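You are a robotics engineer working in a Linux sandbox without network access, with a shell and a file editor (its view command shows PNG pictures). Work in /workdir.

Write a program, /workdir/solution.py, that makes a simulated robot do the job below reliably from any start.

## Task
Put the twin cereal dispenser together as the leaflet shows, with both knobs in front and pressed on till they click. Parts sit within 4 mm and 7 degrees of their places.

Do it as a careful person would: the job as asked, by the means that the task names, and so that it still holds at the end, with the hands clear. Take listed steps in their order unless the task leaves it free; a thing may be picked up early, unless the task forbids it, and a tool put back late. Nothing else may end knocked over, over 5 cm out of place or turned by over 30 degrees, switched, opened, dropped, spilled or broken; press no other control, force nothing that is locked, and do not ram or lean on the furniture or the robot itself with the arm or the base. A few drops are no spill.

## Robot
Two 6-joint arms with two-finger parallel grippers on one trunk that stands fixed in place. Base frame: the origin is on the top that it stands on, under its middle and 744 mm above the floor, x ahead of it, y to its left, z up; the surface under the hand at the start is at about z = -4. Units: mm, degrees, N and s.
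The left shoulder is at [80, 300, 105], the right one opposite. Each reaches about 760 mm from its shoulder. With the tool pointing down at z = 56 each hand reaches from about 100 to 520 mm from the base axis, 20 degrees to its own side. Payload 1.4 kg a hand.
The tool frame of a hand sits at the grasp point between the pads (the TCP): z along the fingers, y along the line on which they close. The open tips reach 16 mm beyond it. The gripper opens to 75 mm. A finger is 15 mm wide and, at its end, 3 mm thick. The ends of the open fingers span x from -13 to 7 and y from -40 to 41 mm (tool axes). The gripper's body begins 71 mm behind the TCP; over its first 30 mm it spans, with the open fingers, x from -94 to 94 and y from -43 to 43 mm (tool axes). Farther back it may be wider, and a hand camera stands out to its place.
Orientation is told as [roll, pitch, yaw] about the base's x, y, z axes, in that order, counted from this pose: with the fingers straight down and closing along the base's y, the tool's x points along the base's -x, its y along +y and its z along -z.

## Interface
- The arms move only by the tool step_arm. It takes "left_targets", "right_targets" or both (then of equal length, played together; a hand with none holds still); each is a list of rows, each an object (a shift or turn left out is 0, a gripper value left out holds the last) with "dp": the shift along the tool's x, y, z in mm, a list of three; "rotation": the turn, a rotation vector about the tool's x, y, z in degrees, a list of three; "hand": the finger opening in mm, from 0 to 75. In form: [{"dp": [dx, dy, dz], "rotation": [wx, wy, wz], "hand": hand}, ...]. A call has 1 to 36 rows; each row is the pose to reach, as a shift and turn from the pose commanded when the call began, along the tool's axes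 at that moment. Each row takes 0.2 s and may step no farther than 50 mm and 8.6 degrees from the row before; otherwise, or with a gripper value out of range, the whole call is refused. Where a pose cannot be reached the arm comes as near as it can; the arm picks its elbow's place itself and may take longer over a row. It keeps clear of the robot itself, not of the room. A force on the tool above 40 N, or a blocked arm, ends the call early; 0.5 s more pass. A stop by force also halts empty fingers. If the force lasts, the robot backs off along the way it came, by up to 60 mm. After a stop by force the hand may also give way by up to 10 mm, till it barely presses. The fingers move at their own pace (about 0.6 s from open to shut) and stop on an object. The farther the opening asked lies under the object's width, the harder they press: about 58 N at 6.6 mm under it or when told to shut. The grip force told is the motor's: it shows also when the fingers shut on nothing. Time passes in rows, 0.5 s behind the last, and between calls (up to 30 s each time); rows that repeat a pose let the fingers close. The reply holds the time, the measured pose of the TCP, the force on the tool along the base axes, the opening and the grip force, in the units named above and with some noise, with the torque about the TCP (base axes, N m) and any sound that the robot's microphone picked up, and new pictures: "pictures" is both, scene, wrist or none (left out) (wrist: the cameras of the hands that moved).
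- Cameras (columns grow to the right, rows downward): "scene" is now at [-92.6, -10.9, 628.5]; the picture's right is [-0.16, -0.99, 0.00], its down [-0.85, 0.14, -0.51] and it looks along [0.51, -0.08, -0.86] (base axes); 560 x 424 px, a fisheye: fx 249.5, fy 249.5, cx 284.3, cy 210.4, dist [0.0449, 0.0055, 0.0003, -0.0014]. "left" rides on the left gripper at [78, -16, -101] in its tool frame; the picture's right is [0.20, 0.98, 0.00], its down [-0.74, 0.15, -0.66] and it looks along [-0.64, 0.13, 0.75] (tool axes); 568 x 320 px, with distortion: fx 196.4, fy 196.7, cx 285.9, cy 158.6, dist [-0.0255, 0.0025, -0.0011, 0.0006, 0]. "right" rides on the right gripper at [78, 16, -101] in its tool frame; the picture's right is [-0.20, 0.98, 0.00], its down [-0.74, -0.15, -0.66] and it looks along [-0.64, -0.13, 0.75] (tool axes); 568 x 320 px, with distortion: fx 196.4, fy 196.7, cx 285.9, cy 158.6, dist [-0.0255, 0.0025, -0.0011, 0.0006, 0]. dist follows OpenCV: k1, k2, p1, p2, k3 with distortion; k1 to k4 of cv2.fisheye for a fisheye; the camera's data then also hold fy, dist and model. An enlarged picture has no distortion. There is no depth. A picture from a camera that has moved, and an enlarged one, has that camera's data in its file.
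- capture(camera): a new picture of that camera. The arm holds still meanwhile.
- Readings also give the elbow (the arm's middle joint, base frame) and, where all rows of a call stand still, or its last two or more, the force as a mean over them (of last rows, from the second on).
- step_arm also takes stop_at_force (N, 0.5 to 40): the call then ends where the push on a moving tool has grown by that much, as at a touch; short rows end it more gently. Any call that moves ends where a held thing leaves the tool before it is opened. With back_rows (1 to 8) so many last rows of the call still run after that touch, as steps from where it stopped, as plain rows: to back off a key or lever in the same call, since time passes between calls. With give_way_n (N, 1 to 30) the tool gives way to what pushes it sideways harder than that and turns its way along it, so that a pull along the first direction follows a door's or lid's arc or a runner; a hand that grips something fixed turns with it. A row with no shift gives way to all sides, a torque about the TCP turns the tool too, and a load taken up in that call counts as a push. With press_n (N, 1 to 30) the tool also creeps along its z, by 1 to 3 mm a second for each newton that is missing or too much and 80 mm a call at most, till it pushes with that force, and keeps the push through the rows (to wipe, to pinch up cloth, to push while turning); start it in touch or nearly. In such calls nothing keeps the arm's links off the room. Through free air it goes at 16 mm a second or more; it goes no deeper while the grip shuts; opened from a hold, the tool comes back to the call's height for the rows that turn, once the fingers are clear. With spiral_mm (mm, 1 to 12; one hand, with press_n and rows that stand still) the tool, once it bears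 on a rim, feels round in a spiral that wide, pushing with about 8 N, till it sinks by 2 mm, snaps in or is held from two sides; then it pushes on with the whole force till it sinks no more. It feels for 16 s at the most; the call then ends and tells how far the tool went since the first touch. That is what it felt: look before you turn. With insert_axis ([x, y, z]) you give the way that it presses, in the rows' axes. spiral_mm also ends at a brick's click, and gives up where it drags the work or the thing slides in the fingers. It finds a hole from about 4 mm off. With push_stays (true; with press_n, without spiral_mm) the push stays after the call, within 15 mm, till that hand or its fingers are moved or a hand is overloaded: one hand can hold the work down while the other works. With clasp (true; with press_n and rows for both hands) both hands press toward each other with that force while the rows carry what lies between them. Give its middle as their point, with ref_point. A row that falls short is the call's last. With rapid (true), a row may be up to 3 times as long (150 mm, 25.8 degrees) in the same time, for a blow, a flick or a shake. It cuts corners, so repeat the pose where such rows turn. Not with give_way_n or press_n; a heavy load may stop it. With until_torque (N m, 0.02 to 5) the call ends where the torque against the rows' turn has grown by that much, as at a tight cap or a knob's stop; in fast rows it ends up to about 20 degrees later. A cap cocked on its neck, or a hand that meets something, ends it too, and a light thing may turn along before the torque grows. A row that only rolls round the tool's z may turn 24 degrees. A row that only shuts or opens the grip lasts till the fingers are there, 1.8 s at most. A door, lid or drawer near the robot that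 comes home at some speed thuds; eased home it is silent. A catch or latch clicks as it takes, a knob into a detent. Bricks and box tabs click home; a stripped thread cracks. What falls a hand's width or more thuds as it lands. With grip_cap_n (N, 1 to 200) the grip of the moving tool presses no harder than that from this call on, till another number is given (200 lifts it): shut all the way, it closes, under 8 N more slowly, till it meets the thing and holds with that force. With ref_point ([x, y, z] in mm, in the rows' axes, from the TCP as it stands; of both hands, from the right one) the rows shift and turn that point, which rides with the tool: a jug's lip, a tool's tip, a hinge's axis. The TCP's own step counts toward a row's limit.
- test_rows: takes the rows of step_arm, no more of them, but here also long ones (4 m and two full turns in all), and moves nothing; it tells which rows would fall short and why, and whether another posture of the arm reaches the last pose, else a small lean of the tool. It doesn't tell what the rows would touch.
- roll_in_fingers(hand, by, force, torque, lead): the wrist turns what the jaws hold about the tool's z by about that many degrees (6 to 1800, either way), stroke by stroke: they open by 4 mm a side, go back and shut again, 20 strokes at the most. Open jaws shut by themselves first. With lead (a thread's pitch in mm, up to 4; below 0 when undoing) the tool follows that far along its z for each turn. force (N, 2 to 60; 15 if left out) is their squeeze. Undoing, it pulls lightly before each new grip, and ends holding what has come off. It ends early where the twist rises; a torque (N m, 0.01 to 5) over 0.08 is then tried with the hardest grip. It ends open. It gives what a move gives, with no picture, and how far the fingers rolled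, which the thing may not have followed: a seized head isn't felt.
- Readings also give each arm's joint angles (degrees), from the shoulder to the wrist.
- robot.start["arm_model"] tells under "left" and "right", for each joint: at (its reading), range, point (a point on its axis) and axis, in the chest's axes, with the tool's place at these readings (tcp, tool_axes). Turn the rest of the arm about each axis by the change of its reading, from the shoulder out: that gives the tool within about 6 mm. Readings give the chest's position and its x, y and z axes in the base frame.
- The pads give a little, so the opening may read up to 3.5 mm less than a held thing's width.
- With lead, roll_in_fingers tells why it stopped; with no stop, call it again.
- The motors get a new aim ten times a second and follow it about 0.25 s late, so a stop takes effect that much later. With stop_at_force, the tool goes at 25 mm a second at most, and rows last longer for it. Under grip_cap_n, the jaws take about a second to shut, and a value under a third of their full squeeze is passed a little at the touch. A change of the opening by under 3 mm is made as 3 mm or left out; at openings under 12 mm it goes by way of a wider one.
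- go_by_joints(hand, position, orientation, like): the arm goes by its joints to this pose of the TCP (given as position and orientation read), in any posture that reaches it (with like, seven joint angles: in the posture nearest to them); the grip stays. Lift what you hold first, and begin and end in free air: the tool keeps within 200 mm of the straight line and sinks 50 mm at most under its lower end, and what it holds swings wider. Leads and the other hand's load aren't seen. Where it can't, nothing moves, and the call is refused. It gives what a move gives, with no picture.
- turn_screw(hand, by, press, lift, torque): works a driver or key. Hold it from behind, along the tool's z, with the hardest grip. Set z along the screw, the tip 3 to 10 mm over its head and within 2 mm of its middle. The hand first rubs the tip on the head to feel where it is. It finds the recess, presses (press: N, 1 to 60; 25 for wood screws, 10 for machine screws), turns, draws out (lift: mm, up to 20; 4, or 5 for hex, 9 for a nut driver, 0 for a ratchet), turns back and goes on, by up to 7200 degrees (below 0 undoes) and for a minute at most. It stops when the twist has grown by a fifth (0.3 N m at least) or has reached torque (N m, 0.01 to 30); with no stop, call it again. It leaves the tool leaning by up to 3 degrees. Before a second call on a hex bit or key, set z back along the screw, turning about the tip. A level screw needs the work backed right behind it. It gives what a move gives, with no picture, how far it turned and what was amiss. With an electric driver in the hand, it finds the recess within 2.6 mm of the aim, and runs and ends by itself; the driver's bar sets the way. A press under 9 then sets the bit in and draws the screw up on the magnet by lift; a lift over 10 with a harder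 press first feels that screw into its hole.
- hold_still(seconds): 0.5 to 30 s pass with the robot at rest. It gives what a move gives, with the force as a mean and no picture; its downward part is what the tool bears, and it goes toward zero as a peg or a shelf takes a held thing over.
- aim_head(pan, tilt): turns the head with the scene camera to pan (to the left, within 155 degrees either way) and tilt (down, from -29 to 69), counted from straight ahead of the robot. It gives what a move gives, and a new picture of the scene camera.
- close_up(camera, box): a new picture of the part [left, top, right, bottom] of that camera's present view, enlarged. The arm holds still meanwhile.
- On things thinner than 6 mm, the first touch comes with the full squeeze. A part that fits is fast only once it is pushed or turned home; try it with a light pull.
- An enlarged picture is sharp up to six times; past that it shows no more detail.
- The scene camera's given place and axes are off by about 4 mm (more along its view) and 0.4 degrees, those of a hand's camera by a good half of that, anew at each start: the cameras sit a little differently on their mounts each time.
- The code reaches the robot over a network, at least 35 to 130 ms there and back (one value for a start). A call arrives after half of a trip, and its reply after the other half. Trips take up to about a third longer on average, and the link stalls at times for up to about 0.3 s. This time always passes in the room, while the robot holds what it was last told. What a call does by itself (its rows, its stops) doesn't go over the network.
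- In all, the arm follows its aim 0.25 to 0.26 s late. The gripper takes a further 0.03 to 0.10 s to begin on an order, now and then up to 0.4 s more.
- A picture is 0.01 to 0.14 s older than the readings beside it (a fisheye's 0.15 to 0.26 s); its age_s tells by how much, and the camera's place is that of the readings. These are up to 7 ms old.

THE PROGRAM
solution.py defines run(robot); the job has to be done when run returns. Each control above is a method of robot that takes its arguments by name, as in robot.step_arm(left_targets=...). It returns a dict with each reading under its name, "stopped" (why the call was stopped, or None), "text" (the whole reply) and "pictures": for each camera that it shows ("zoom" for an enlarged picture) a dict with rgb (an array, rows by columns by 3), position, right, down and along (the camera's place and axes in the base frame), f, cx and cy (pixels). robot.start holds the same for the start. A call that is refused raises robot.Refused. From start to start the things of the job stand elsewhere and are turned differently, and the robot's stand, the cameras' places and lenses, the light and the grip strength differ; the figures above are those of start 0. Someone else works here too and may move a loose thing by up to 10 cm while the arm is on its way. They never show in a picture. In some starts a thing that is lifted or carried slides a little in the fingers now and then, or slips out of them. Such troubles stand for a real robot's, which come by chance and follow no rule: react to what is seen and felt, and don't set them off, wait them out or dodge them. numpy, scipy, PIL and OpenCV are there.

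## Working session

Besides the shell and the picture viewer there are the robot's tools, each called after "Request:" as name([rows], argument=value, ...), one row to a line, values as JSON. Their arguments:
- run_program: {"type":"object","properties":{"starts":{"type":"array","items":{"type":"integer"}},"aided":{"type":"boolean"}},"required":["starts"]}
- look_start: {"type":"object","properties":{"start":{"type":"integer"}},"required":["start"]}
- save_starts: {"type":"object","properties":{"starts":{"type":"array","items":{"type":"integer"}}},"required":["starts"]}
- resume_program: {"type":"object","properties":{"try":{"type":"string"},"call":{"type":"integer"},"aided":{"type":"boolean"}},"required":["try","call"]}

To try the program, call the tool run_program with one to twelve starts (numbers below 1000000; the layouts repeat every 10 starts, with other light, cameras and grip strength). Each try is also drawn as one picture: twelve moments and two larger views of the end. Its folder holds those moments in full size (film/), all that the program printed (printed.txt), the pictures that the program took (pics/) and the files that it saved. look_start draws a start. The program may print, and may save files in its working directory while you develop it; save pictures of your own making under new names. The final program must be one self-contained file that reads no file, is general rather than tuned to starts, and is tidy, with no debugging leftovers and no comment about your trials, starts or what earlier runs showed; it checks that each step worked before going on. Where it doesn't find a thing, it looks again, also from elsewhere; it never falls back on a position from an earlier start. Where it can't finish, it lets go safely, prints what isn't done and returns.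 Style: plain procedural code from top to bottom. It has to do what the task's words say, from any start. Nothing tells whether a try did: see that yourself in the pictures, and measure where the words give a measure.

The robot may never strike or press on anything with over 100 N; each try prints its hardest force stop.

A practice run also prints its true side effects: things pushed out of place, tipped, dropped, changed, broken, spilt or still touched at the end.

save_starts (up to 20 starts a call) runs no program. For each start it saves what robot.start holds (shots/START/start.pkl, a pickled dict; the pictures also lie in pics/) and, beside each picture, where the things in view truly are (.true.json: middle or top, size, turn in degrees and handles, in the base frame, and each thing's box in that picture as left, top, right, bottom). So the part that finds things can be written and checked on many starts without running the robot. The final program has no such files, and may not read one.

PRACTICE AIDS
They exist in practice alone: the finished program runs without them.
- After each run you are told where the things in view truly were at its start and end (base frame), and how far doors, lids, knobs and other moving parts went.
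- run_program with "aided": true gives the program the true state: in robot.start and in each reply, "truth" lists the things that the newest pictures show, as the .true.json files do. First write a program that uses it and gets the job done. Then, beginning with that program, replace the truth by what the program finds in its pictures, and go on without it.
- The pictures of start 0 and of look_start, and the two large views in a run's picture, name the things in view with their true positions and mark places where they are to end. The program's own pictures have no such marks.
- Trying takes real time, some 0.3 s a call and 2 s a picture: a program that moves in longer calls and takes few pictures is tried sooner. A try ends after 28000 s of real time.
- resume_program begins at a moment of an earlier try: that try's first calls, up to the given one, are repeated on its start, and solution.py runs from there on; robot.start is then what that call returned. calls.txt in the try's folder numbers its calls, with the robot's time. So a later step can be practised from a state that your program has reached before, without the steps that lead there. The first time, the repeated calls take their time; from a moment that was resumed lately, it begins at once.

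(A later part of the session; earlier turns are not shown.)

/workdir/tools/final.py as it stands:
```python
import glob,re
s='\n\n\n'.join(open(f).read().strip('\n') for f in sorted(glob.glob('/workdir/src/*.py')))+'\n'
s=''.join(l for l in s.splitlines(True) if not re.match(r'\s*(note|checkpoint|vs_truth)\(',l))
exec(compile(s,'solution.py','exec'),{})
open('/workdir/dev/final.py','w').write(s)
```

```bash
cd /workdir && sed -n 640,1110p dev/final.py
```

```text
# ---------------------------------------------------------------- finding things

TABLE_X, TABLE_Y = (40, 660), (-500, 740)
FLAT_TOPPED = ('stand', 'lid')
RECOGNISED, CERTAIN = 0.35, 0.5


def table_grid(step):
    return box(np.arange(*TABLE_X, step), np.arange(*TABLE_Y, step), (0,))


def cells_of(view, points):
    """Row and column of the pixel that each point falls on, or of the nearest border pixel."""
    pixels = np.clip(project(view, points) + 0.5, 0, view['size'] - 1).astype(int)
    return pixels[..., 1], pixels[..., 0]


def uncovered(view, frames):
    """Mask of the picture without its border and without what the frames' shapes cover."""
    mask = np.zeros(view['size'][::-1], np.uint8)
    mask[2:-2, 2:-2] = 1
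    for frame in frames:
        for body in frame['shape']['bodies']:
            corners = apply(where(frame), body)
            if apply(inv(where(view['camera'])), corners)[:, 2].min() > 20:
                cv2.fillConvexPoly(mask, cv2.convexHull(project(view, corners).astype(np.int32)), 0)
    return cv2.erode(mask, np.ones((5, 5))) > 0


def has_colour_of(view, kind):
    """Mask of the pixels whose colour, compared with the table's, may be that of this kind."""
    spots = box(range(140, 500, 15), range(-380, 620, 15), (0,))
    table = np.median(view['smooth'][cells_of(view, spots[in_picture(view, project(view, spots))])], axis=0)
    red, green, blue = ((view['smooth'] + 4) / (table + 4)).transpose(2, 0, 1)
    if kind == 'table':
        return (red > 0.5) & (abs(green / red - 0.95) < 0.17) & (blue < 1.3 * red)
    if kind == 'wheel':
        return (green < 0.6 * red) & (red > 0.2)
    return green < 0.5 if kind in ('chute', 'lid') else green > 0.3


def edge_maps(view, reach):
    """For 16 directions: how much more of an edge there is near each pixel than in other directions."""
    gx, gy = view['slopes']
    maps = []
    for angle in np.arange(16) * np.pi / 16:
        c, s = np.cos(angle), np.sin(angle)
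        power = np.clip(norm(gx * c + gy * s, axis=2) - 2.5 * norm(gx * s - gy * c, axis=2), 0, None)
        near = cv2.dilate(power ** 2 / (power ** 2 + 0.012 ** 2), np.ones((2 * reach + 1,) * 2))
        maps.append(cv2.GaussianBlur(near, (0, 0), 0.5 * reach))
    return np.array(maps) - np.mean(maps, axis=0)


def period(kind, rest):
    """After how many degrees of turning on the table a part looks the same again."""
    return 360 / sum(np.allclose((rest @ turn)[2], rest[2], atol=0.01) for turn in SYMMETRIES[kind])


def on_table(T, shift, turn, rise=0):
    """The spread of a thing that slides and turns on the table, in its own axes."""
    return np.kron(np.eye(2), T[:3, :3].T) @ np.diag([shift, shift, rise, 0, 0, turn])


def inside(frames, points, depth=0):
    """Which points lie deeper than this in one of the frames' shapes."""
    depths = [depth_in(frame['shape']['solids'], apply(inv(where(frame)), points)) for frame in frames]
    return np.max(depths, axis=0) > depth


def likely_spots(job, view, kind, rest):
    """Tries a kind's outline, in one way of resting, all over the table or the flat tops; gives scores and spots."""
    probe = make_frame(rest, None, SHAPES[kind])
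    surface = apply(rest, probe['shape']['surface'])
    step = max(3.0, norm(surface[:, :2], axis=1).max() / 11)
    level, spots = round(surface[:, 2].min()), table_grid(step)
    free = uncovered(view, [frame for frame in everything(job) if not level or frame.get('kind') not in FLAT_TOPPED])
    coloured = free & has_colour_of(view, kind)
    if level:
        tops = [thing for thing in job['things'] if thing['kind'] in FLAT_TOPPED]
        spots = spots[inside(tops, spots + [0, 0, level - 4])]
    spots = spots[~inside(job['fixtures'], spots + [0, 0, 10])]
    spots = spots[in_picture(view, project(view, spots + surface.mean(0)))]
    if len(spots) < 20:
        return []
    scale = view['f'] / norm(spots.mean(0) - where(view['camera'])[:3, 3])
    maps = free * edge_maps(view, max(1, round(0.6 * step * scale)))
    cells = cells_of(view, spots[:, None] + surface[::len(surface) // 40])
    shown = np.maximum(free[cells].mean(1), 0.6)
    spots = spots[(coloured[cells].mean(1) > 0.35 * shown) & (maps.max(0)[cells].mean(1) > 0.18 * shown)]
    if not level:
        beside = cells_of(view, spots[:, None] + ring(11 * step + 14, 8, 16))
        bare = free & has_colour_of(view, 'table')
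        spots = spots[bare[beside].sum(1) > (0.6 if kind == 'knob' else 0.3) * free[beside].sum(1)]
    patch = np.unique(spots // (20 * step), axis=0, return_inverse=True)[1].ravel()
    results = []
    for group in (spots[patch == k] for k in np.unique(patch)):
        for heading in np.arange(0, period(kind, rest), 15 if kind == 'knob' else 7.5):
            probe['T'] = pose(group.mean(0), [0, 0, heading]) @ rest
            points, _, normals, _ = visible_edges(view, probe)
            if len(points) >= 30:
                few = np.linspace(0, len(points) - 1, 100).astype(int)
                bins = np.round(bearing(normals[few].T) * 16 / 180).astype(int) % 16
                scores = maps[(bins, *cells_of(view, points[few] + (group - group.mean(0))[:, None]))].mean(1)
                results.append((scores.max(), pose(group[scores.argmax()], [0, 0, heading])))
    return sorted(results, key=lambda result: -result[0])


def likeness(job, view, thing):
    """The share of a thing's edges that the view shows, averaged so that all sides of it have to show.

    Hoppers and knobs have many faint edges and get an allowance, a knob as far as it glints.
    """
    points, pixels, normals, outline = visible_edges(view, thing, everything(job))
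    kind, surface = thing['kind'], thing['shape']['surface']
    if len(points) < 4 or (kind != 'stand' and inside([job['stand']], apply(where(thing), surface), 4).any()):
        return 0.0
    unit = precision(view, points)
    places, strength = edges_nearby(view, pixels, normals, max(5, int(4 * unit.mean())))
    match = (strength * np.exp(-0.5 * (places / unit / 1.2) ** 2)).max(1)
    weights = np.where(outline, 1.0, 0.6) * np.clip(ring(1, 0, 12)[:, :2] @ normals.T, 0, None) ** 4
    within = view['smooth'][cells_of(view, apply(where(thing), 0.7 * surface))].mean(1)
    glint = np.mean(abs(within - np.median(within))) / (within.mean() + 25)
    if_hidden, allowance = {'knob': (0.12, min(1.4 * glint, 0.09)), 'hopper': (0.22, 0.06)}.get(kind, (0.28, 0))
    sides = (weights @ match + 2.5 * if_hidden) / (weights.sum(1) + 2.5)
    return np.exp(np.log(sides + 0.05).mean()) - 0.05 + allowance


def best_fit(job, view, thing, poses, *spread):
    """Leaves the thing where a fit from one of the poses looks most like it; gives that likeness."""
    results = []
    for T in poses:
        thing['T'] = T
        fit([view], [thing], [(thing, on_table(T, *spread))], everything(job), 150 if thing['kind'] == 'stand' else 40)
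        results.append((likeness(job, view, thing), thing['T']))
    share, thing['T'] = max(results, key=lambda result: result[0])
    return share


def is_apart(thing, others, distance):
    return all(norm(middle(other) - middle(thing)) > distance for other in others)


def candidates(job, views, kind, rests, levels):
    """What may be things of a kind in the views, the likeliest first, each with the spot that it rests on."""
    size, results = np.ptp(SHAPES[kind]['corners'], axis=0)[:2].max(), []
    for view, rest, level in itertools.product(views, rests, levels):
        tried, raised = [], pose([0, 0, level]) @ rest
        for score, spot in likely_spots(job, view, kind, raised):
            is_new = all(norm(spot[:3, 3] - other[:3, 3]) > min(size / 3, 28) for other in tried)
            if is_new and len(tried) < (2 if level else 5):
                tried.append(spot)
                thing = make_thing(kind, spot @ raised)
                share = best_fit(job, view, thing, [thing['T']], 2 + size / 50, 4)
                thing['doubt'] = 0.08 * sum(norm(middle(thing) - point) < 15 for point in job['doubtful'])
                results.append((score + share - thing['doubt'], thing, thing['T'] @ inv(rest)))
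    return [result[1:] for result in sorted(results, key=lambda result: -result[0])]


def search(job, views, name, kind, count, rests, levels=(0,)):
    """Up to so many things of a kind that the views show, each checked in an enlarged picture."""
    apart, checked, found = np.ptp(SHAPES[kind]['corners'], axis=0)[:2].max() / 2 + 15, [], []
    for thing, spot in candidates(job, views, kind, rests, levels):
        certain = [other for other in checked if other['share'] > CERTAIN]
        if len(certain) >= count or len(checked) >= 8:
            break
        if is_apart(thing, job['things'] + certain, apart) and is_apart(thing, checked, 6):
            thing['view'] = take_view(job, name, extent(thing, 12))
            poses = [spot @ pose(turn=[0, 0, heading]) @ rest for rest in rests
                     for heading in np.arange(0, period(kind, rest), 30 if kind == 'knob' else 90)]
            spread = (7, 2, 8) if kind == 'stand' else (4, 6)
            thing['share'] = best_fit(job, thing['view'], thing, poses, *spread) - thing['doubt']
            checked.append(thing)
    for thing in sorted(checked, key=lambda thing: -thing['share']):
        if thing['share'] > RECOGNISED and is_apart(thing, found, apart):
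            found.append(thing)
    return found[:count]


def survey(job):
    """Enlarged pictures of the table's right, middle and left from the head."""
    return [take_view(job, 'scene', box((110, 560), (y - 210, y + 210), (0, 100))) for y in (-240, 110, 470)]


def clearest_line(job, views, T, offsets, span):
    """Of the lines along a pose's y at these offsets along its x: the best edge's strength and offset."""
    points = apply(T, box(offsets, np.linspace(*span, 60), (0,))).reshape(len(offsets), 60, 3)
    strength = 0
    for view in views:
        pixels = project(view, points)
        run = np.gradient(pixels, axis=1)
        run /= norm(run, axis=2, keepdims=True) + 1e-9
        gx, gy = (sample(slope, pixels) for slope in view['slopes'])
        across = norm(gx * run[..., 1:] - gy * run[..., :1], axis=2)
        power = np.clip(across - 3 * norm(gx * run[..., :1] + gy * run[..., 1:], axis=2), 0, None)
        ahead = (points - view['position']) @ view['along'] > 0.5 * norm(points - view['position'], axis=2)
        shown = ahead & view['free'][cells_of(view, points)]
        strength = strength + (shown * power ** 2 / (power ** 2 + 0.03 ** 2)).sum(1)
    return strength.max(), offsets[strength.argmax()]


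def table_outline(job, views):
    """The table's heading as a pose, and in its axes the near, right and left edge."""
    views = [dict(view, free=uncovered(view, everything(job))) for view in views]
    behind, beside = np.arange(-250, 0, 2), np.arange(420, 1100, 2)
    (_, near), heading = max((clearest_line(job, views, pose(turn=[0, 0, heading]), behind, (-450, 600)), heading)
                             for heading in np.arange(-30, 30, 0.4))
    right, left = (clearest_line(job, views, pose(turn=[0, 0, heading + 90]), sign * beside, (-near - 500, -near))[1]
                   for sign in (-1, 1))
    return pose(turn=[0, 0, heading]), near, right, left


# ---------------------------------------------------------------- planning

FAR = 40.0
STAND_OFF = 45.0
LIFT = 30.0
JOINT_MARGIN = 6.0
SEATS = {'chute': ('stand', [(x, y, 95) for x, y in HOLES]), 'wheel': ('chute', [(0, 0, 45.25)]),
         'knob': ('wheel', [(-47, 0, 0)]), 'hopper': ('chute', [(0, 0, 54)]), 'lid': ('hopper', [(0, 0, 143)])}
SEAT_DEPTH = {'chute': 18.5, 'wheel': 37.0, 'knob': 16.5, 'hopper': 8.0, 'lid': 7.0}
# Ways to hold a part: its width, the point that the fingers aim at, how far their tips pass
# that point along x and z, the tool's headings, and its least and greatest lean.
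GRIPS = {'chute': [(58, (0, 0, 42), (8, 0, 6), (0, 90), (-180, 179))]
         + [(3.3, (-14, y, 56), (0, 0, 8), (0, 90), (-10, 11)) for y in (-27.4, 27.4)],
         'wheel': [(25, (0, 0, 18.5), (11, 0, 11), (0, 180), (-15, 58))],
         'knob': [(38.4, (0, 0, 0), (3, 0, 7), (0, 180), (-180, 179)), (24, (0, 0, 0), (5, 0, 5), (90, 270), (-30, 29)),
                  (44.0, (1, 0, 0), (3, 0, 7), (150, 210, 330, 390), (-40, 41))],
         'hopper': [(3.5, (0, y, 144), (14, 0, 14), (0,), (-15, 64)) for y in (-53.5, 53.5)]
         + [(64.8, (0, 0, 4), (-12, 0, 4), (0,), (-232.5, -89))],
         'lid': [(25.6, (0, 0, 27), (7, 0, 7), (0, -30, 30), (-15, 58))]}
USUAL_LEAN = {'chute': 25, 'wheel': 25, 'knob': 45, 'hopper': 45, 'lid': 45}


def transformed(poses, points):
    return points @ poses[..., :3, :3].swapaxes(-1, -2) + poses[..., None, :3, 3]


def distance_to(shape, poses, points):
    """Least distance, up to FAR, of each set of points from a shape at one pose or at one pose each."""
    local = transformed(np.linalg.inv(poses), points)
    near = ((local > shape['corners'].min(0) - FAR) & (local < shape['corners'].max(0) + FAR)).all(-1)
    distance = np.full(near.shape, FAR)
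    distance[near] = -depth_in(shape['solids'], local[near])
    return distance.min(-1)


def clearance(job, arm, postures, gap, spared=None):
    """For each posture, how near the arm, its hand and its load come to anything else."""
    links = link_poses(arm['side'], np.atleast_2d(postures))
    parts = [arm['hand']['shape']['surface']]
    parts += [finger['shape']['surface'] + [0, sign * gap / 2, 0] for finger, sign in zip(arm['fingers'], (1, -1))]
    if arm['load'] is not None and arm['load'] is not spared:
        parts.append(apply(arm['load']['T'], arm['load']['shape']['surface']))
    hand = transformed(links[:, 6], np.vstack(parts))
    points = np.concatenate([hand] + [transformed(links[:, k], arm['links'][k]['shape']['surface']) for k in (2, 3)], 1)
    distances = [points[..., 2].min(1)] + [distance_to(arm['links'][k]['shape'], links[:, k], hand) - 8 for k in (0, 1)]
    low, high = points.min(1) - FAR, points.max(1) + FAR
    for frame in job['things'] + job['fixtures'] + limbs(job['arms'][OTHER[arm['side']]]):
        corners = extent(frame, 0)
        near = ((corners.max(0) > low) & (corners.min(0) < high)).all(1)
        if near.any() and frame is not spared and frame is not arm['load']:
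            distances[0][near] = np.minimum(distances[0][near], distance_to(frame['shape'], where(frame), points[near]))
    return np.min(distances, axis=0)


def steps(start, goal, size):
    return np.linspace(start, goal, 2 + int(norm(goal - start) / size))[1:]


def steps_along(route, size):
    return np.vstack([steps(a, b, size) for a, b in zip(route, route[1:])])


def shortened(route, is_free, margin):
    """Leaves out the corners of a route, or pulls them in, as far as the way stays free."""
    for share in (0.6, 0.4, 0.25):
        for k in range(len(route) - 2, 0, -1):
            before, corner, after = route[k - 1:k + 2]
            if is_free(before, after, margin):
                del route[k]
                continue
            nearest = min(steps(before, after, 5), key=lambda posture: norm(posture - corner))
            corner = corner + share * (nearest - corner)
            if is_free(before, corner, margin) and is_free(corner, after, margin):
                route[k] = corner
    return route


def find_route(job, arm, goal):
    """Postures that lead to the goal and, but for the very ends, keep as clear of things as can be; or None."""
    ends = np.array([arm['posture'], goal])
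    at_ends, least_room = clearance(job, arm, ends, arm['gap']), min(0, joint_room(ends).min() - 1)

    def is_free(a, b, margin):
        postures = steps(a, b, margin / 6)
        needed = np.minimum(margin, (at_ends - 3 + margin / 30 * norm(postures[:, None] - ends, axis=2)).min(1))
        thirds = (slice(k, None, 3) for k in range(min(3, len(postures))))
        return joint_room(postures).min() > least_room and all(
            (clearance(job, arm, postures[third], arm['gap']) > needed[third]).all() for third in thirds)

    trees = [[[end]] for end in ends]
    for margin, attempt in itertools.product((25, 18, 12, 8), range(300)):
        if attempt == 0 and is_free(*ends, margin):
            return steps(*ends, 3)
        grown, other = trees[attempt % 2], trees[1 - attempt % 2]
        branch = grown[job['dice'].integers(len(grown))]
        via = job['dice'].uniform(0, 0.8) * (ends.mean(0) - branch[-1]) + job['dice'].normal([0, -15, -8, 0, 0, 0], 16)
        via = branch[-1] + job['dice'].uniform(0.1, 1) * via
        if joint_room(via) > JOINT_MARGIN and abs(via[4]) < 70 and is_free(branch[-1], via, margin):
            grown.append(branch + [via])
            for partner in sorted(other, key=lambda path: len(path) + norm(path[-1] - via) / 20)[:3]:
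                if is_free(via, partner[-1], margin):
                    route = (grown[-1] + partner[::-1])[::-1 if attempt % 2 else 1]
                    return steps_along(shortened(route, is_free, margin), 3)
    return None


def effort(job, arm, route):
    """Grows with how far and how high a route carries the hand, and with how near it comes to things."""
    nearness = np.maximum(0, 25 - clearance(job, arm, route, arm['gap']))
    return (forward(arm['side'], route)[:, 2, 3] + 12 * nearness).sum()


def is_assembled(job, thing):
    return any(frame is job['stand'] for frame in lineage(thing))


def free_seats(job, kind):
    """Seats that wait for a part of this kind, as frames on the part that takes it."""
    holder_kind, spots = SEATS[kind]
    seats = [make_frame(pose(spot, [-rotvec(holder['T'])[0] if kind == 'knob' else 0, 0, 0]), holder)
             for holder in job['things'] if holder['kind'] == holder_kind and is_assembled(job, holder)
             for spot in spots]
    fitted = [where(thing)[:3, 3] for thing in job['things'] if thing['kind'] == kind and is_assembled(job, thing)]
    return [seat for seat in seats if all(norm(where(seat)[:3, 3] - spot) > 40 for spot in fitted)]


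def off_seat(kind, seat, distance):
    """The part's pose so far before its seat: in front of it for a knob, else above."""
    return where(seat) @ pose([-distance, 0, 0] if kind == 'knob' else [0, 0, distance])


def grasps(kind):
    """Tool poses on a part in its own axes, each with its width and with how unusual it is."""
    for width, aim, beyond, headings, leans in GRIPS[kind]:
        for heading, lean in itertools.product(headings, np.arange(*leans, 2.5)):
            way = rot([0, -lean, 0]) @ [0, 0, -1]
            tool = tool_pose(aim + beyond * way / abs(way).max(), 0, lean) @ pose([0, 0, -15])
            oddness = abs(lean - USUAL_LEAN[kind]) + max(0, heading - 30) + abs(width - GRIPS[kind][0][0])
            yield pose(turn=[0, 0, heading]) @ tool, width, oddness


GRASPS = {kind: [np.array(column) for column in zip(*grasps(kind))] for kind in GRIPS}


def backed_off(tools, distance, upwards=1.5):
    """Tool poses drawn back along the fingers and upwards, but not along the line on which they close."""
    way = np.array([0, 0, upwards]) - tools[..., :3, 2] - upwards * tools[..., 2:3, 1] * tools[..., :3, 1]
    result = tools.copy()
    result[..., :3, 3] += distance * way / norm(way, axis=-1, keepdims=True)
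    return result


def ways_to_hold(job, arm, kind, seat):
    """For each grasp of a part at a seat or on a spot: the postures there and next to it, and a merit."""
    tools, _, oddness = GRASPS[kind]
    at = where(seat) @ tools
    before = off_seat(kind, seat, SEAT_DEPTH[kind] + 20) @ tools if seat['parent'] else pose([0, 0, LIFT]) @ at
    drawn_back = backed_off(at, STAND_OFF, 0.2 if seat['parent'] else 1.5)
    postures = joints_for(arm['side'], np.stack([at, drawn_back, before], axis=1))
    room = np.minimum(joint_room(motor_angles(arm, postures)) + [2, 6, 6], 78 - abs(postures[..., 4])).min(1)
    lowest = transformed(at, np.vstack([limb['shape']['corners'] for limb in limbs(arm)[4:]]))[..., 2].min(1)
    merit = np.minimum(room, 14) - 0.01 * abs(postures[:, 0, 4:]).sum(1) - (0.15 if seat['parent'] else 0.01) * oddness
    turn = inv(job['stand']['T']) @ where(seat)
    turned_round = kind not in ROUND and turn[2, 2] > 0.9 and abs(bearing(turn[:, 0])) > 180 / len(SYMMETRIES[kind])
    merit += seat.get('worth', 0) - 10 * turned_round
    for posture in job['tried']:
        merit -= 4 * (norm(postures[:, 0] - posture, axis=1) < 12)
    usable = (room > JOINT_MARGIN - 1) & (lowest > 3.5) & (oddness < (45 if seat['parent'] else np.inf))
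    return {'arm': arm, 'seat': seat, 'postures': postures, 'merit': np.where(usable, merit, -np.inf),
            'free': {}, 'refusals': {}}


def free_room(job, thing, end, k):
    """How much room the open hand has with grasp k at one end of a part's way."""
    if k not in end['free']:
        gap = min(75, GRASPS[thing['kind']][1][k] + 16)
        allowance = 6 if end['seat']['parent'] else 0
        end['free'][k] = clearance(job, end['arm'], end['postures'][k], gap, thing).min() + allowance
    return end['free'][k]


def refusals_at(job, end, k):
    if k not in end['refusals']:
        end['refusals'][k] = refusals(job, end['arm'], end['postures'][k])
    return end['refusals'][k]


def plan_transfer(job, thing, origin, ends):
    """The arm, grasp and end that leave most room at both ends of a part's way, or None."""
    kind, best = thing['kind'], None
    starts = [ways_to_hold(job, arm, kind, make_frame(origin @ turn))
              for arm in job['arms'].values() for turn in SYMMETRIES[kind]]
    pairs = [(start, end) for start in starts for end in ends if start['arm'] is end['arm']]
    merits = np.array([start['merit'] + end['merit'] - 14 for start, end in pairs])
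    for pair, k in np.argwhere(np.isfinite(merits))[np.argsort(-merits[np.isfinite(merits)])]:
        (start, end), merit = pairs[pair], merits[pair, k]
        if best and merit <= best['merit'] + 0.5:
            break
        if any(free_room(job, thing, one, k) < 3.5 for one in (start, end)):
            continue
        merit -= max(0, (7 if kind in ROUND else 14) - min(start['free'][k], end['free'][k]))
        for one in (start, end):
            if merit > (best['merit'] if best else -np.inf):
                merit -= refusals_at(job, one, k) if refusals_at(job, one, k) < 12 else np.inf
        if merit > (best['merit'] if best else -np.inf):
            best = {'merit': merit, 'thing': thing, 'arm': end['arm'], 'grasp': k,
                    'origin': start['seat']['T'], 'postures': start['postures'][k], 'seat': end['seat']}
    return best


def ends_at(job, kind, seat):
    return [ways_to_hold(job, arm, kind, seat) for arm in job['arms'].values()]


def free_spots(job, thing):
    """Random poses in which a part can rest on the table, well away from everything else."""
    rests = RESTS[thing['kind']]
    others = [frame for frame in job['things'] + job['fixtures'] if frame is not thing]
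    for x, y, heading in job['dice'].uniform((140, -380, -180), (500, 500, 180), (4000, 3)):
        T = pose([x, y, 0], [0, 0, heading]) @ rests[job['dice'].integers(len(rests) + 1) % len(rests)]
        surface = apply(T, thing['shape']['surface'])
        if all(distance_to(other['shape'], where(other), surface) > 38 for other in others):
            yield make_frame(T)


def plan_next_move(job, thing, seat):
    """Takes a part straight to its seat if that goes well, else to a spot from which fewer moves lead there."""
    ends, spots = ends_at(job, thing['kind'], seat), free_spots(job, thing)
    for good_enough in (5, -3, -11, -20, -40, -60):
        plan = plan_transfer(job, thing, thing['T'], ends)
        if plan and plan['merit'] > good_enough:
            break
        stops = [(spot, plan_transfer(job, thing, spot['T'], ends)) for spot in itertools.islice(spots, 90)]
        for spot, onward in stops:
            if onward:
                ends += ends_at(job, thing['kind'], dict(spot, worth=onward['merit'] - 18))
    return plan


def spot_for_load(job, arm):
    """A free spot on which the hand can put its load down, at best so that it can go on from there to a seat."""
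    thing, options = arm['load'], []
    seated = ends_at(job, thing['kind'], free_seats(job, thing['kind'])[0])
    for spot in free_spots(job, thing):
        end, k = ways_to_hold(job, arm, thing['kind'], spot), thing['grasp']
        if np.isfinite(end['merit'][k]) and free_room(job, thing, end, k) > 3.5 and not refusals_at(job, end, k):
            onward = plan_transfer(job, thing, spot['T'], seated)
            options.append((end['merit'][k] + (onward['merit'] if onward else -20), spot['T']))
        if len(options) > 15:
            break
    if not options:
        raise Setback(f"there is no room to put the {thing['kind']} down")
    return max(options, key=lambda option: option[0])[1]


# ---------------------------------------------------------------- moving

# How many degrees each joint trails its command, and how many N m bend it by a radian.
FRICTION = np.array([0.28, 0.7, 0.75, 0.58, 0.38, 0.3])
STIFFNESS = np.array([80.0, 80, 80, 10, 10, 10])
```

```bash
cd /workdir && sed -n 1110,1420p dev/final.py
```

```text
STIFFNESS = np.array([80.0, 80, 80, 10, 10, 10])
LEEWAY = ((0, 0, 0), (-5, 5, 0), (-5, -5, 0), (-16, 0, 0), (0, 16, 0), (0, -16, 0))


def rows_for(arm, commands):
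    changes = [offset(forward(arm['side'], arm['command']), T) for T in forward(arm['side'], commands)]
    return [{'dp': change[:3].tolist(), 'rotation': change[3:].tolist()} for change in changes]


def short_rows(reply):
    """Numbers of the rows that, as a reply tells, fall short."""
    listed = re.search(r'row ([\d, ]+) \(row', reply['text'])
    return [int(number) for number in listed[1].split(',')] if listed else []


def refusals(job, arm, postures):
    """How many poses on and next to the ways from the first posture to the others lie too near the robot's body."""
    postures = np.vstack([postures, (postures[0] + postures[1:]) / 2])
    tools = forward(arm['side'], motor_angles(arm, postures) + arm['sag'])
    if transformed(tools, arm['hand']['shape']['corners'])[..., 0].min() > 180:
        return 0
    goals = joints_for(arm['side'], np.array([pose(shift) @ T for T in tools for shift in LEEWAY]))
    commands = np.vstack([np.linspace(arm['command'], goals[0], 7)[1:], goals])
    try:
        reply = call(job, 'test_rows', **{arm['side'] + '_targets': rows_for(arm, commands)})
    except job['robot'].Refused:
        return len(goals)
    return sum(row > 6 for row in short_rows(reply))


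def shy_away(job, arm):
    """Takes a hand a little away from the robot's body, next to which it cannot move freely."""
    T = arm['hand']['T']
    way = min((np.array([T[0, 3] - 60, T[1, 3] - y, 40]) for y in (-300, 0, 300)), key=norm)
    call(job, 'step_arm', **{arm['side'] + '_targets': [{'dp': (15 * way @ T[:3, :3] / norm(way)).tolist()}]})


def play(job, arm, commands, gap=None):
    """Sends the motors through these angles."""
    side, commands = arm['side'], steps_along([arm['command'], *np.clip(commands, *LIMITS.T)], 3.2)
    for chunk in np.array_split(commands, 1 + len(commands) // 32):
        rows = rows_for(arm, chunk)
        if gap is not None:
            rows[0]['hand'] = float(min(gap, 75))
        reply = call(job, 'step_arm', **{side + '_targets': rows})
        if "meet the robot's body" in reply['text']:
            shy_away(job, arm)
        if reply['stopped'] or short_rows(reply):
            arm.update(command=arm['angles'], adrift=True)
            raise Setback(f"the {side} arm stopped: {reply['stopped'] or 'out of reach'}")
        arm['command'] = chunk[-1]


def follow(job, arm, postures, gap=None):
    """Moves through postures, leading each joint by its friction and its sag."""
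    angles = motor_angles(arm, np.array(postures))
    commands, way = [], np.zeros(6)
    for before, after in zip([arm['angles'], *angles], angles):
        way = np.where(abs(after - before) > 1e-6, np.sign(after - before), way)
        commands.append(after + arm['sag'] + way * FRICTION)
    play(job, arm, commands, gap)


def anchor(job, arm):
    """Makes the commanded pose known again, which it is not at the start and after a stop."""
    T = forward(arm['side'], arm['command'])
    orientation = Rotation.from_matrix(T[:3, :3] @ DOWN).as_euler('xyz', degrees=True)
    call(job, 'go_by_joints', hand=arm['side'], position=T[:3, 3].tolist(), orientation=orientation.tolist())
    arm['adrift'] = False


def travel(job, arm, goal, gap=None):
    """Takes an arm through free air to a posture, by a short and low way if it carries something."""
    routes = [find_route(job, arm, goal) for _ in range(1 if arm['load'] is None else 8)]
    routes = [route for route in routes if route is not None]
    if not routes:
        raise Setback(f"there is no free way for the {arm['side']} arm")
    follow(job, arm, min(routes, key=lambda route: effort(job, arm, route)), gap)
    if arm['adrift']:
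        anchor(job, arm)
    arm['sag'] += 0.7 * np.clip(goal - arm['posture'], -3, 3)


def park(job, arm):
    """Takes an arm up and out of the head's view of the table."""
    goal = joints_for(arm['side'], tool_pose([280, BASE[arm['side']][1], 440], 0, 82))
    if norm(goal - arm['posture']) > 8:
        travel(job, arm, goal)


def park_both(job):
    for arm in sorted(job['arms'].values(), key=lambda arm: job['dice'].random()):
        park(job, arm)


def straight(arm, start, goal, size):
    """Postures along a straight way of the tool, both ends included, as far as it is within reach."""
    change = offset(start, goal)
    count = 1 + int(max(norm(change[:3]) / size, norm(change[3:]) / 2))
    postures = joints_for(arm['side'], np.array([moved(start, change * k / count) for k in range(count + 1)]))
    postures = postures[joint_room(motor_angles(arm, postures)) > -2]
    if len(postures) < 2:
        raise Setback(f"the {arm['side']} arm does not reach far enough")
    return postures


def glide(job, arm, start, goal, tolerance):
    """Runs up to the goal, each joint always the same way, till the readings say that it is there."""
    postures = straight(arm, start, goal, 3.5)
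    way = postures[-1] - postures[0]
    run_up = np.copysign(np.maximum(abs(way), 0.5), way + 0.05)
    postures -= np.linspace(1, 0, len(postures))[:, None] * (run_up - way)
    line = (goal - start)[:3, 3]
    point = np.zeros(3) if arm['load'] is None else arm['load']['T'][:3, 3]
    for attempt in range(8):
        follow(job, arm, [postures[0], *postures])
        arm['sag'] += (0.5 if attempt else 0.9) * np.clip(postures[-1] - arm['posture'], -1.5, 1.5)
        miss = (apply(goal, point) - apply(arm['hand']['T'], point)) / (1 + attempt / 8)
        if norm(np.cross(miss, line)) < tolerance * norm(line) and norm(miss) < max(tolerance, 1.3):
            return


def go_on(job, arm, shift, size=2.0):
    """Shifts the tool from where it is, keeping the lead that the motors have now."""
    angles = motor_angles(arm, straight(arm, arm['hand']['T'], pose(shift) @ arm['hand']['T'], size))
    play(job, arm, angles[1:] + arm['command'] - angles[0])


def lead_for_force(arm, point, force):
    """How far the motors have to be led so that this point of the tool pushes with this force."""
    links = link_poses(arm['side'], arm['posture'])
    return np.degrees(np.cross(joint_axes(links), point - links[:6, :3, 3]) @ force / 1000 / STIFFNESS)


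def move_to(job, arm, goal, size=5.0):
    follow(job, arm, straight(arm, arm['hand']['T'], goal, size)[1:])


def set_gap(job, arm, gap):
    play(job, arm, [arm['command']] * 2, gap)


def watch(job, arm, target, distances, rises):
    """Takes a hand's camera where it sees the target, so far off and so steeply, and otherwise than the others do."""
    side, best = arm['side'], (-np.inf, None)
    mount = job['cameras'][side]['camera']['T'][:3, 3]
    eyes = np.array([where(job['cameras'][name]['camera'])[:3, 3] for name in ('scene', OTHER[side])])
    others, cloud = job['things'] + limbs(job['arms'][OTHER[side]]), box(*[(-25, 0, 25)] * 3)
    for _ in range(120):
        aside, distance, rise = job['dice'].uniform(*np.transpose([(-45, 45), distances, rises]))
        heading = bearing(target - BASE[side]) + aside
        sight = (rot([0, 0, heading]) @ rot([0, rise, 0]))[:, 0]
        eye = target - distance * sight
        posture = joints_for(side, tool_pose(eye, heading + 0.4 * mount[1], 64 - rise) @ pose(-mount))
        at_ease = joint_room(posture) > 10 and abs(posture[4]) < 60 and abs(posture[0] - heading) < 80
        if at_ease and clearance(job, arm, posture, 75)[0] > 30:
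            links = link_poses(side, posture)[[0, 1, 2, 3, 6, 6]]
            own = [make_frame(T, None, limb['shape']) for limb, T in zip(limbs(arm), links)]
            covered = np.any([hidden(frame, target - 70 * sight + cloud, eye, 0) for frame in others], axis=0).mean()
            in_the_way = np.any([hidden(frame, target + 2 * cloud, eyes[0], 10) for frame in own], axis=0).mean()
            crosswise = norm(np.cross(sight, target - eyes), axis=1) / norm(target - eyes, axis=1)
            merit = 0.5 * crosswise.sum() - covered - in_the_way - distance / 1000 - abs(posture[4]) / 600
            best = max(best, (merit, posture), key=lambda option: option[0])
    if best[1] is None or find_route(job, arm, best[1]) is None:
        return False
    travel(job, arm, best[1], 75)
    return True


# ---------------------------------------------------------------- the job

# How far a part may be shifted and turned from where it is thought to be: in the hand, and in its seat.
HELD = {'chute': [2, 0.7, 3.5, 0.7, 2.5, 0.7], 'wheel': [2, 0.7, 3.5, 3, 2.5, 0.7], 'knob': [2, 0.7, 3.5, 3, 1.5, 0.4],
        'hopper': [3, 2, 3.5, 1.5, 2, 0.7], 'lid': [2, 0.7, 3.5, 0.7, 2.5, 2]}
SEATED = {'stand': [1, 1, 0, 0, 0, 0.5], 'chute': [0.8, 0.8, 0.4, 0.5, 0.5, 1.2],
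          'wheel': [1.2, 0.5, 0.4, 10, 0.7, 0.7], 'knob': [2, 0.4, 0.4, 10, 1, 1],
          'hopper': [1, 1, 1, 1, 1, 1.5], 'lid': [1.5, 1.5, 1.5, 1.5, 1.5, 1.5]}
WELL_SEEN = {'chute': 0.38, 'wheel': 0.45, 'knob': 0.33, 'hopper': 0.45, 'lid': 0.47}
NUDGES = ((0.0, 0), (0.0, 0), (-1.6, 0), (1.6, 0), (0, 1.5), (0, -1.5), (-3.2, 0), (3.2, 0))


def loose_parts(job, kind=None):
    return [thing for thing in job['things'] if not is_assembled(job, thing) and kind in (None, thing['kind'])]


def missing(job, kind):
    return 2 - sum(thing['kind'] == kind for thing in job['things'])


def forget(job, thing):
    job['things'] = [other for other in job['things'] if other is not thing]


def distrust(job, thing):
    """Has a thing sought anew, with a bias against the place where it seemed to be."""
    thing['distrusted'] = True
    job['doubtful'].append(middle(thing))


def seek_stand(job):
    """Finds the stand; gives how far above the table it seems to be."""
    found = search(dict(job, things=loose_parts(job)), survey(job), 'scene', 'stand', 1, RESTS['stand'])
    if not found:
        raise Setback('the stand is not to be seen')
    job['stand'].update(found[0], T=pose([0, 0, -found[0]['T'][2, 3]]) @ found[0]['T'])
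    return found[0]['T'][2, 3]


def seek_parts(job, name, views, tumbled=True):
    """Seeks the missing parts in a camera's views; those that were dropped also on the flat tops."""
    for kind in ('chute', 'wheel', 'hopper', 'lid', 'knob'):
        if missing(job, kind):
            job['things'] += search(job, views, name, kind, missing(job, kind), RESTS[kind][:None if tumbled else 1],
                                    (0, *SHELVES) if kind in job['dropped'] else (0,))


def aim_head(job, pan, tilt):
    picture = call(job, 'aim_head', pan=pan, tilt=tilt)['pictures']['scene']
    job['cameras']['scene'] = make_view(picture, make_frame(pose([0, 0, 8]) @ told_pose(picture)))
    return take_view(job, 'scene')


def fence_in(job):
    """Keeps the arms off the walls at the table's ends, and off what stands at its back."""
    T, near, right, left = table_outline(job, [aim_head(job, pan, 45) for pan in (-90, 90)])
    wall = make_shape([box((0, 1000), (-1500, 1500), (0, 1200))], 300)
    job['walls'] = [make_frame(T @ pose(turn=[0, 0, heading]) @ pose([distance, 0, 0]), None, wall)
                    for heading, distance in ((0, near + 670), (-90, -right - 10), (90, left - 10))]
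    job['fixtures'] += job['walls']


def correct_walls(job, thing):
    """Sets back a wall that a part seems to lie in by a little."""
    for wall in job['walls']:
        depth = apply(inv(wall['T']) @ where(thing), thing['shape']['corners'])[:, 0].max()
        if 0 < depth < 25:
            wall['T'] = wall['T'] @ pose([depth, 0, 0])


def find_everything(job, pan):
    """Finds the stand and the parts from the head, and levels the head's camera on them."""
    head, job['things'] = aim_head(job, pan, 55)['camera'], []
    head['T'] = pose([0, 0, -seek_stand(job)]) @ head['T']
    job['things'].append(job['stand'])
    seek_parts(job, 'scene', survey(job), False)
    free = [(head, [0, 0, 3, 0.4, 0.4, 0.4])] + [(thing, [4, 4, 0, 0, 0, 2]) for thing in job['things']]
    for _ in range(4):
        fit([thing['view'] for thing in job['things']], job['things'], free, everything(job), 0)
    seek_parts(job, 'scene', survey(job), False)


def is_still_there(job, thing):
    """Looks at a thing from the head, unless most of it is hidden from there."""
    wide = job['cameras']['scene']
    if len(visible_edges(wide, thing, everything(job))[0]) <= 0.35 * len(visible_edges(wide, thing)[0]):
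        return True
    return best_fit(job, take_view(job, 'scene', extent(thing, 12)), thing, [thing['T']], 3, 5) > RECOGNISED


def check_stand(job):
    if not is_still_there(job, job['stand']):
        park_both(job)
        seek_stand(job)


def take_stock(job, kind):
    """Checks that all is where it was, and seeks what is not: a part of this kind also with the hands' cameras."""
    park_both(job)
    for thing in loose_parts(job):
        if thing.get('distrusted') or not is_still_there(job, thing):
            forget(job, thing)
    check_stand(job)
    if len(job['things']) <= 2 * len(SEATS):
        seek_parts(job, 'scene', survey(job))
    for y, x in itertools.product((-330, -90, 150, 390, 600), (480, 260)):
        arm = job['arms']['left' if y > 0 else 'right']
        if not loose_parts(job, kind) and watch(job, arm, np.array([x, y, 0]), (280, 400), (50, 80)):
            seek_parts(job, arm['side'], [take_view(job, arm['side'])])
            park(job, arm)


def calibrate(job, arm):
    """Learns where the hand's camera sits and how far the arm is from its readings."""
    side, stand = arm['side'], job['stand']
    camera, front = job['cameras'][side]['camera'], apply(stand['T'], [-40, 0, 60])
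    for rise in (47, 22):
        if not any(watch(job, arm, front, (350 - 7 * slack, 350 + 7 * slack), (rise - slack, rise + slack))
                   for slack in (7, 16, 26)):
            raise Setback(f'the {side} hand cannot look at the stand')
        view = take_view(job, side, apply(arm['hand']['T'], box((-20, 8), (-55, 55), (-25, 20))))
        fit([view], arm['fingers'], [(camera, [2.5, 2.5, 3.5, 0.15, 0.15, 0.15])], arm['fingers'], 120)
        view = take_view(job, side)
        if not sum(measure(job, [view], [(stand, np.zeros(6))], tries, 0.38) for tries in (300, 400)):
            raise Setback('the stand is not where it was')


def get_ready(job):
    """Raises the hands, finds the things and tunes both arms to what the head sees."""
    fence_in(job)
    for arm in job['arms'].values():
        move_to(job, arm, tool_pose(arm['hand']['T'][:3, 3] + [0, 0, 110], 0, 30), 15)
    for pan in (10, 0, 20, 5):
        try:
            park_both(job)
            find_everything(job, pan)
            for arm in job['arms'].values():
                calibrate(job, arm)
                park(job, arm)
            return
        except Setback as setback:
            print(f'Looking again: {setback}.')
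```

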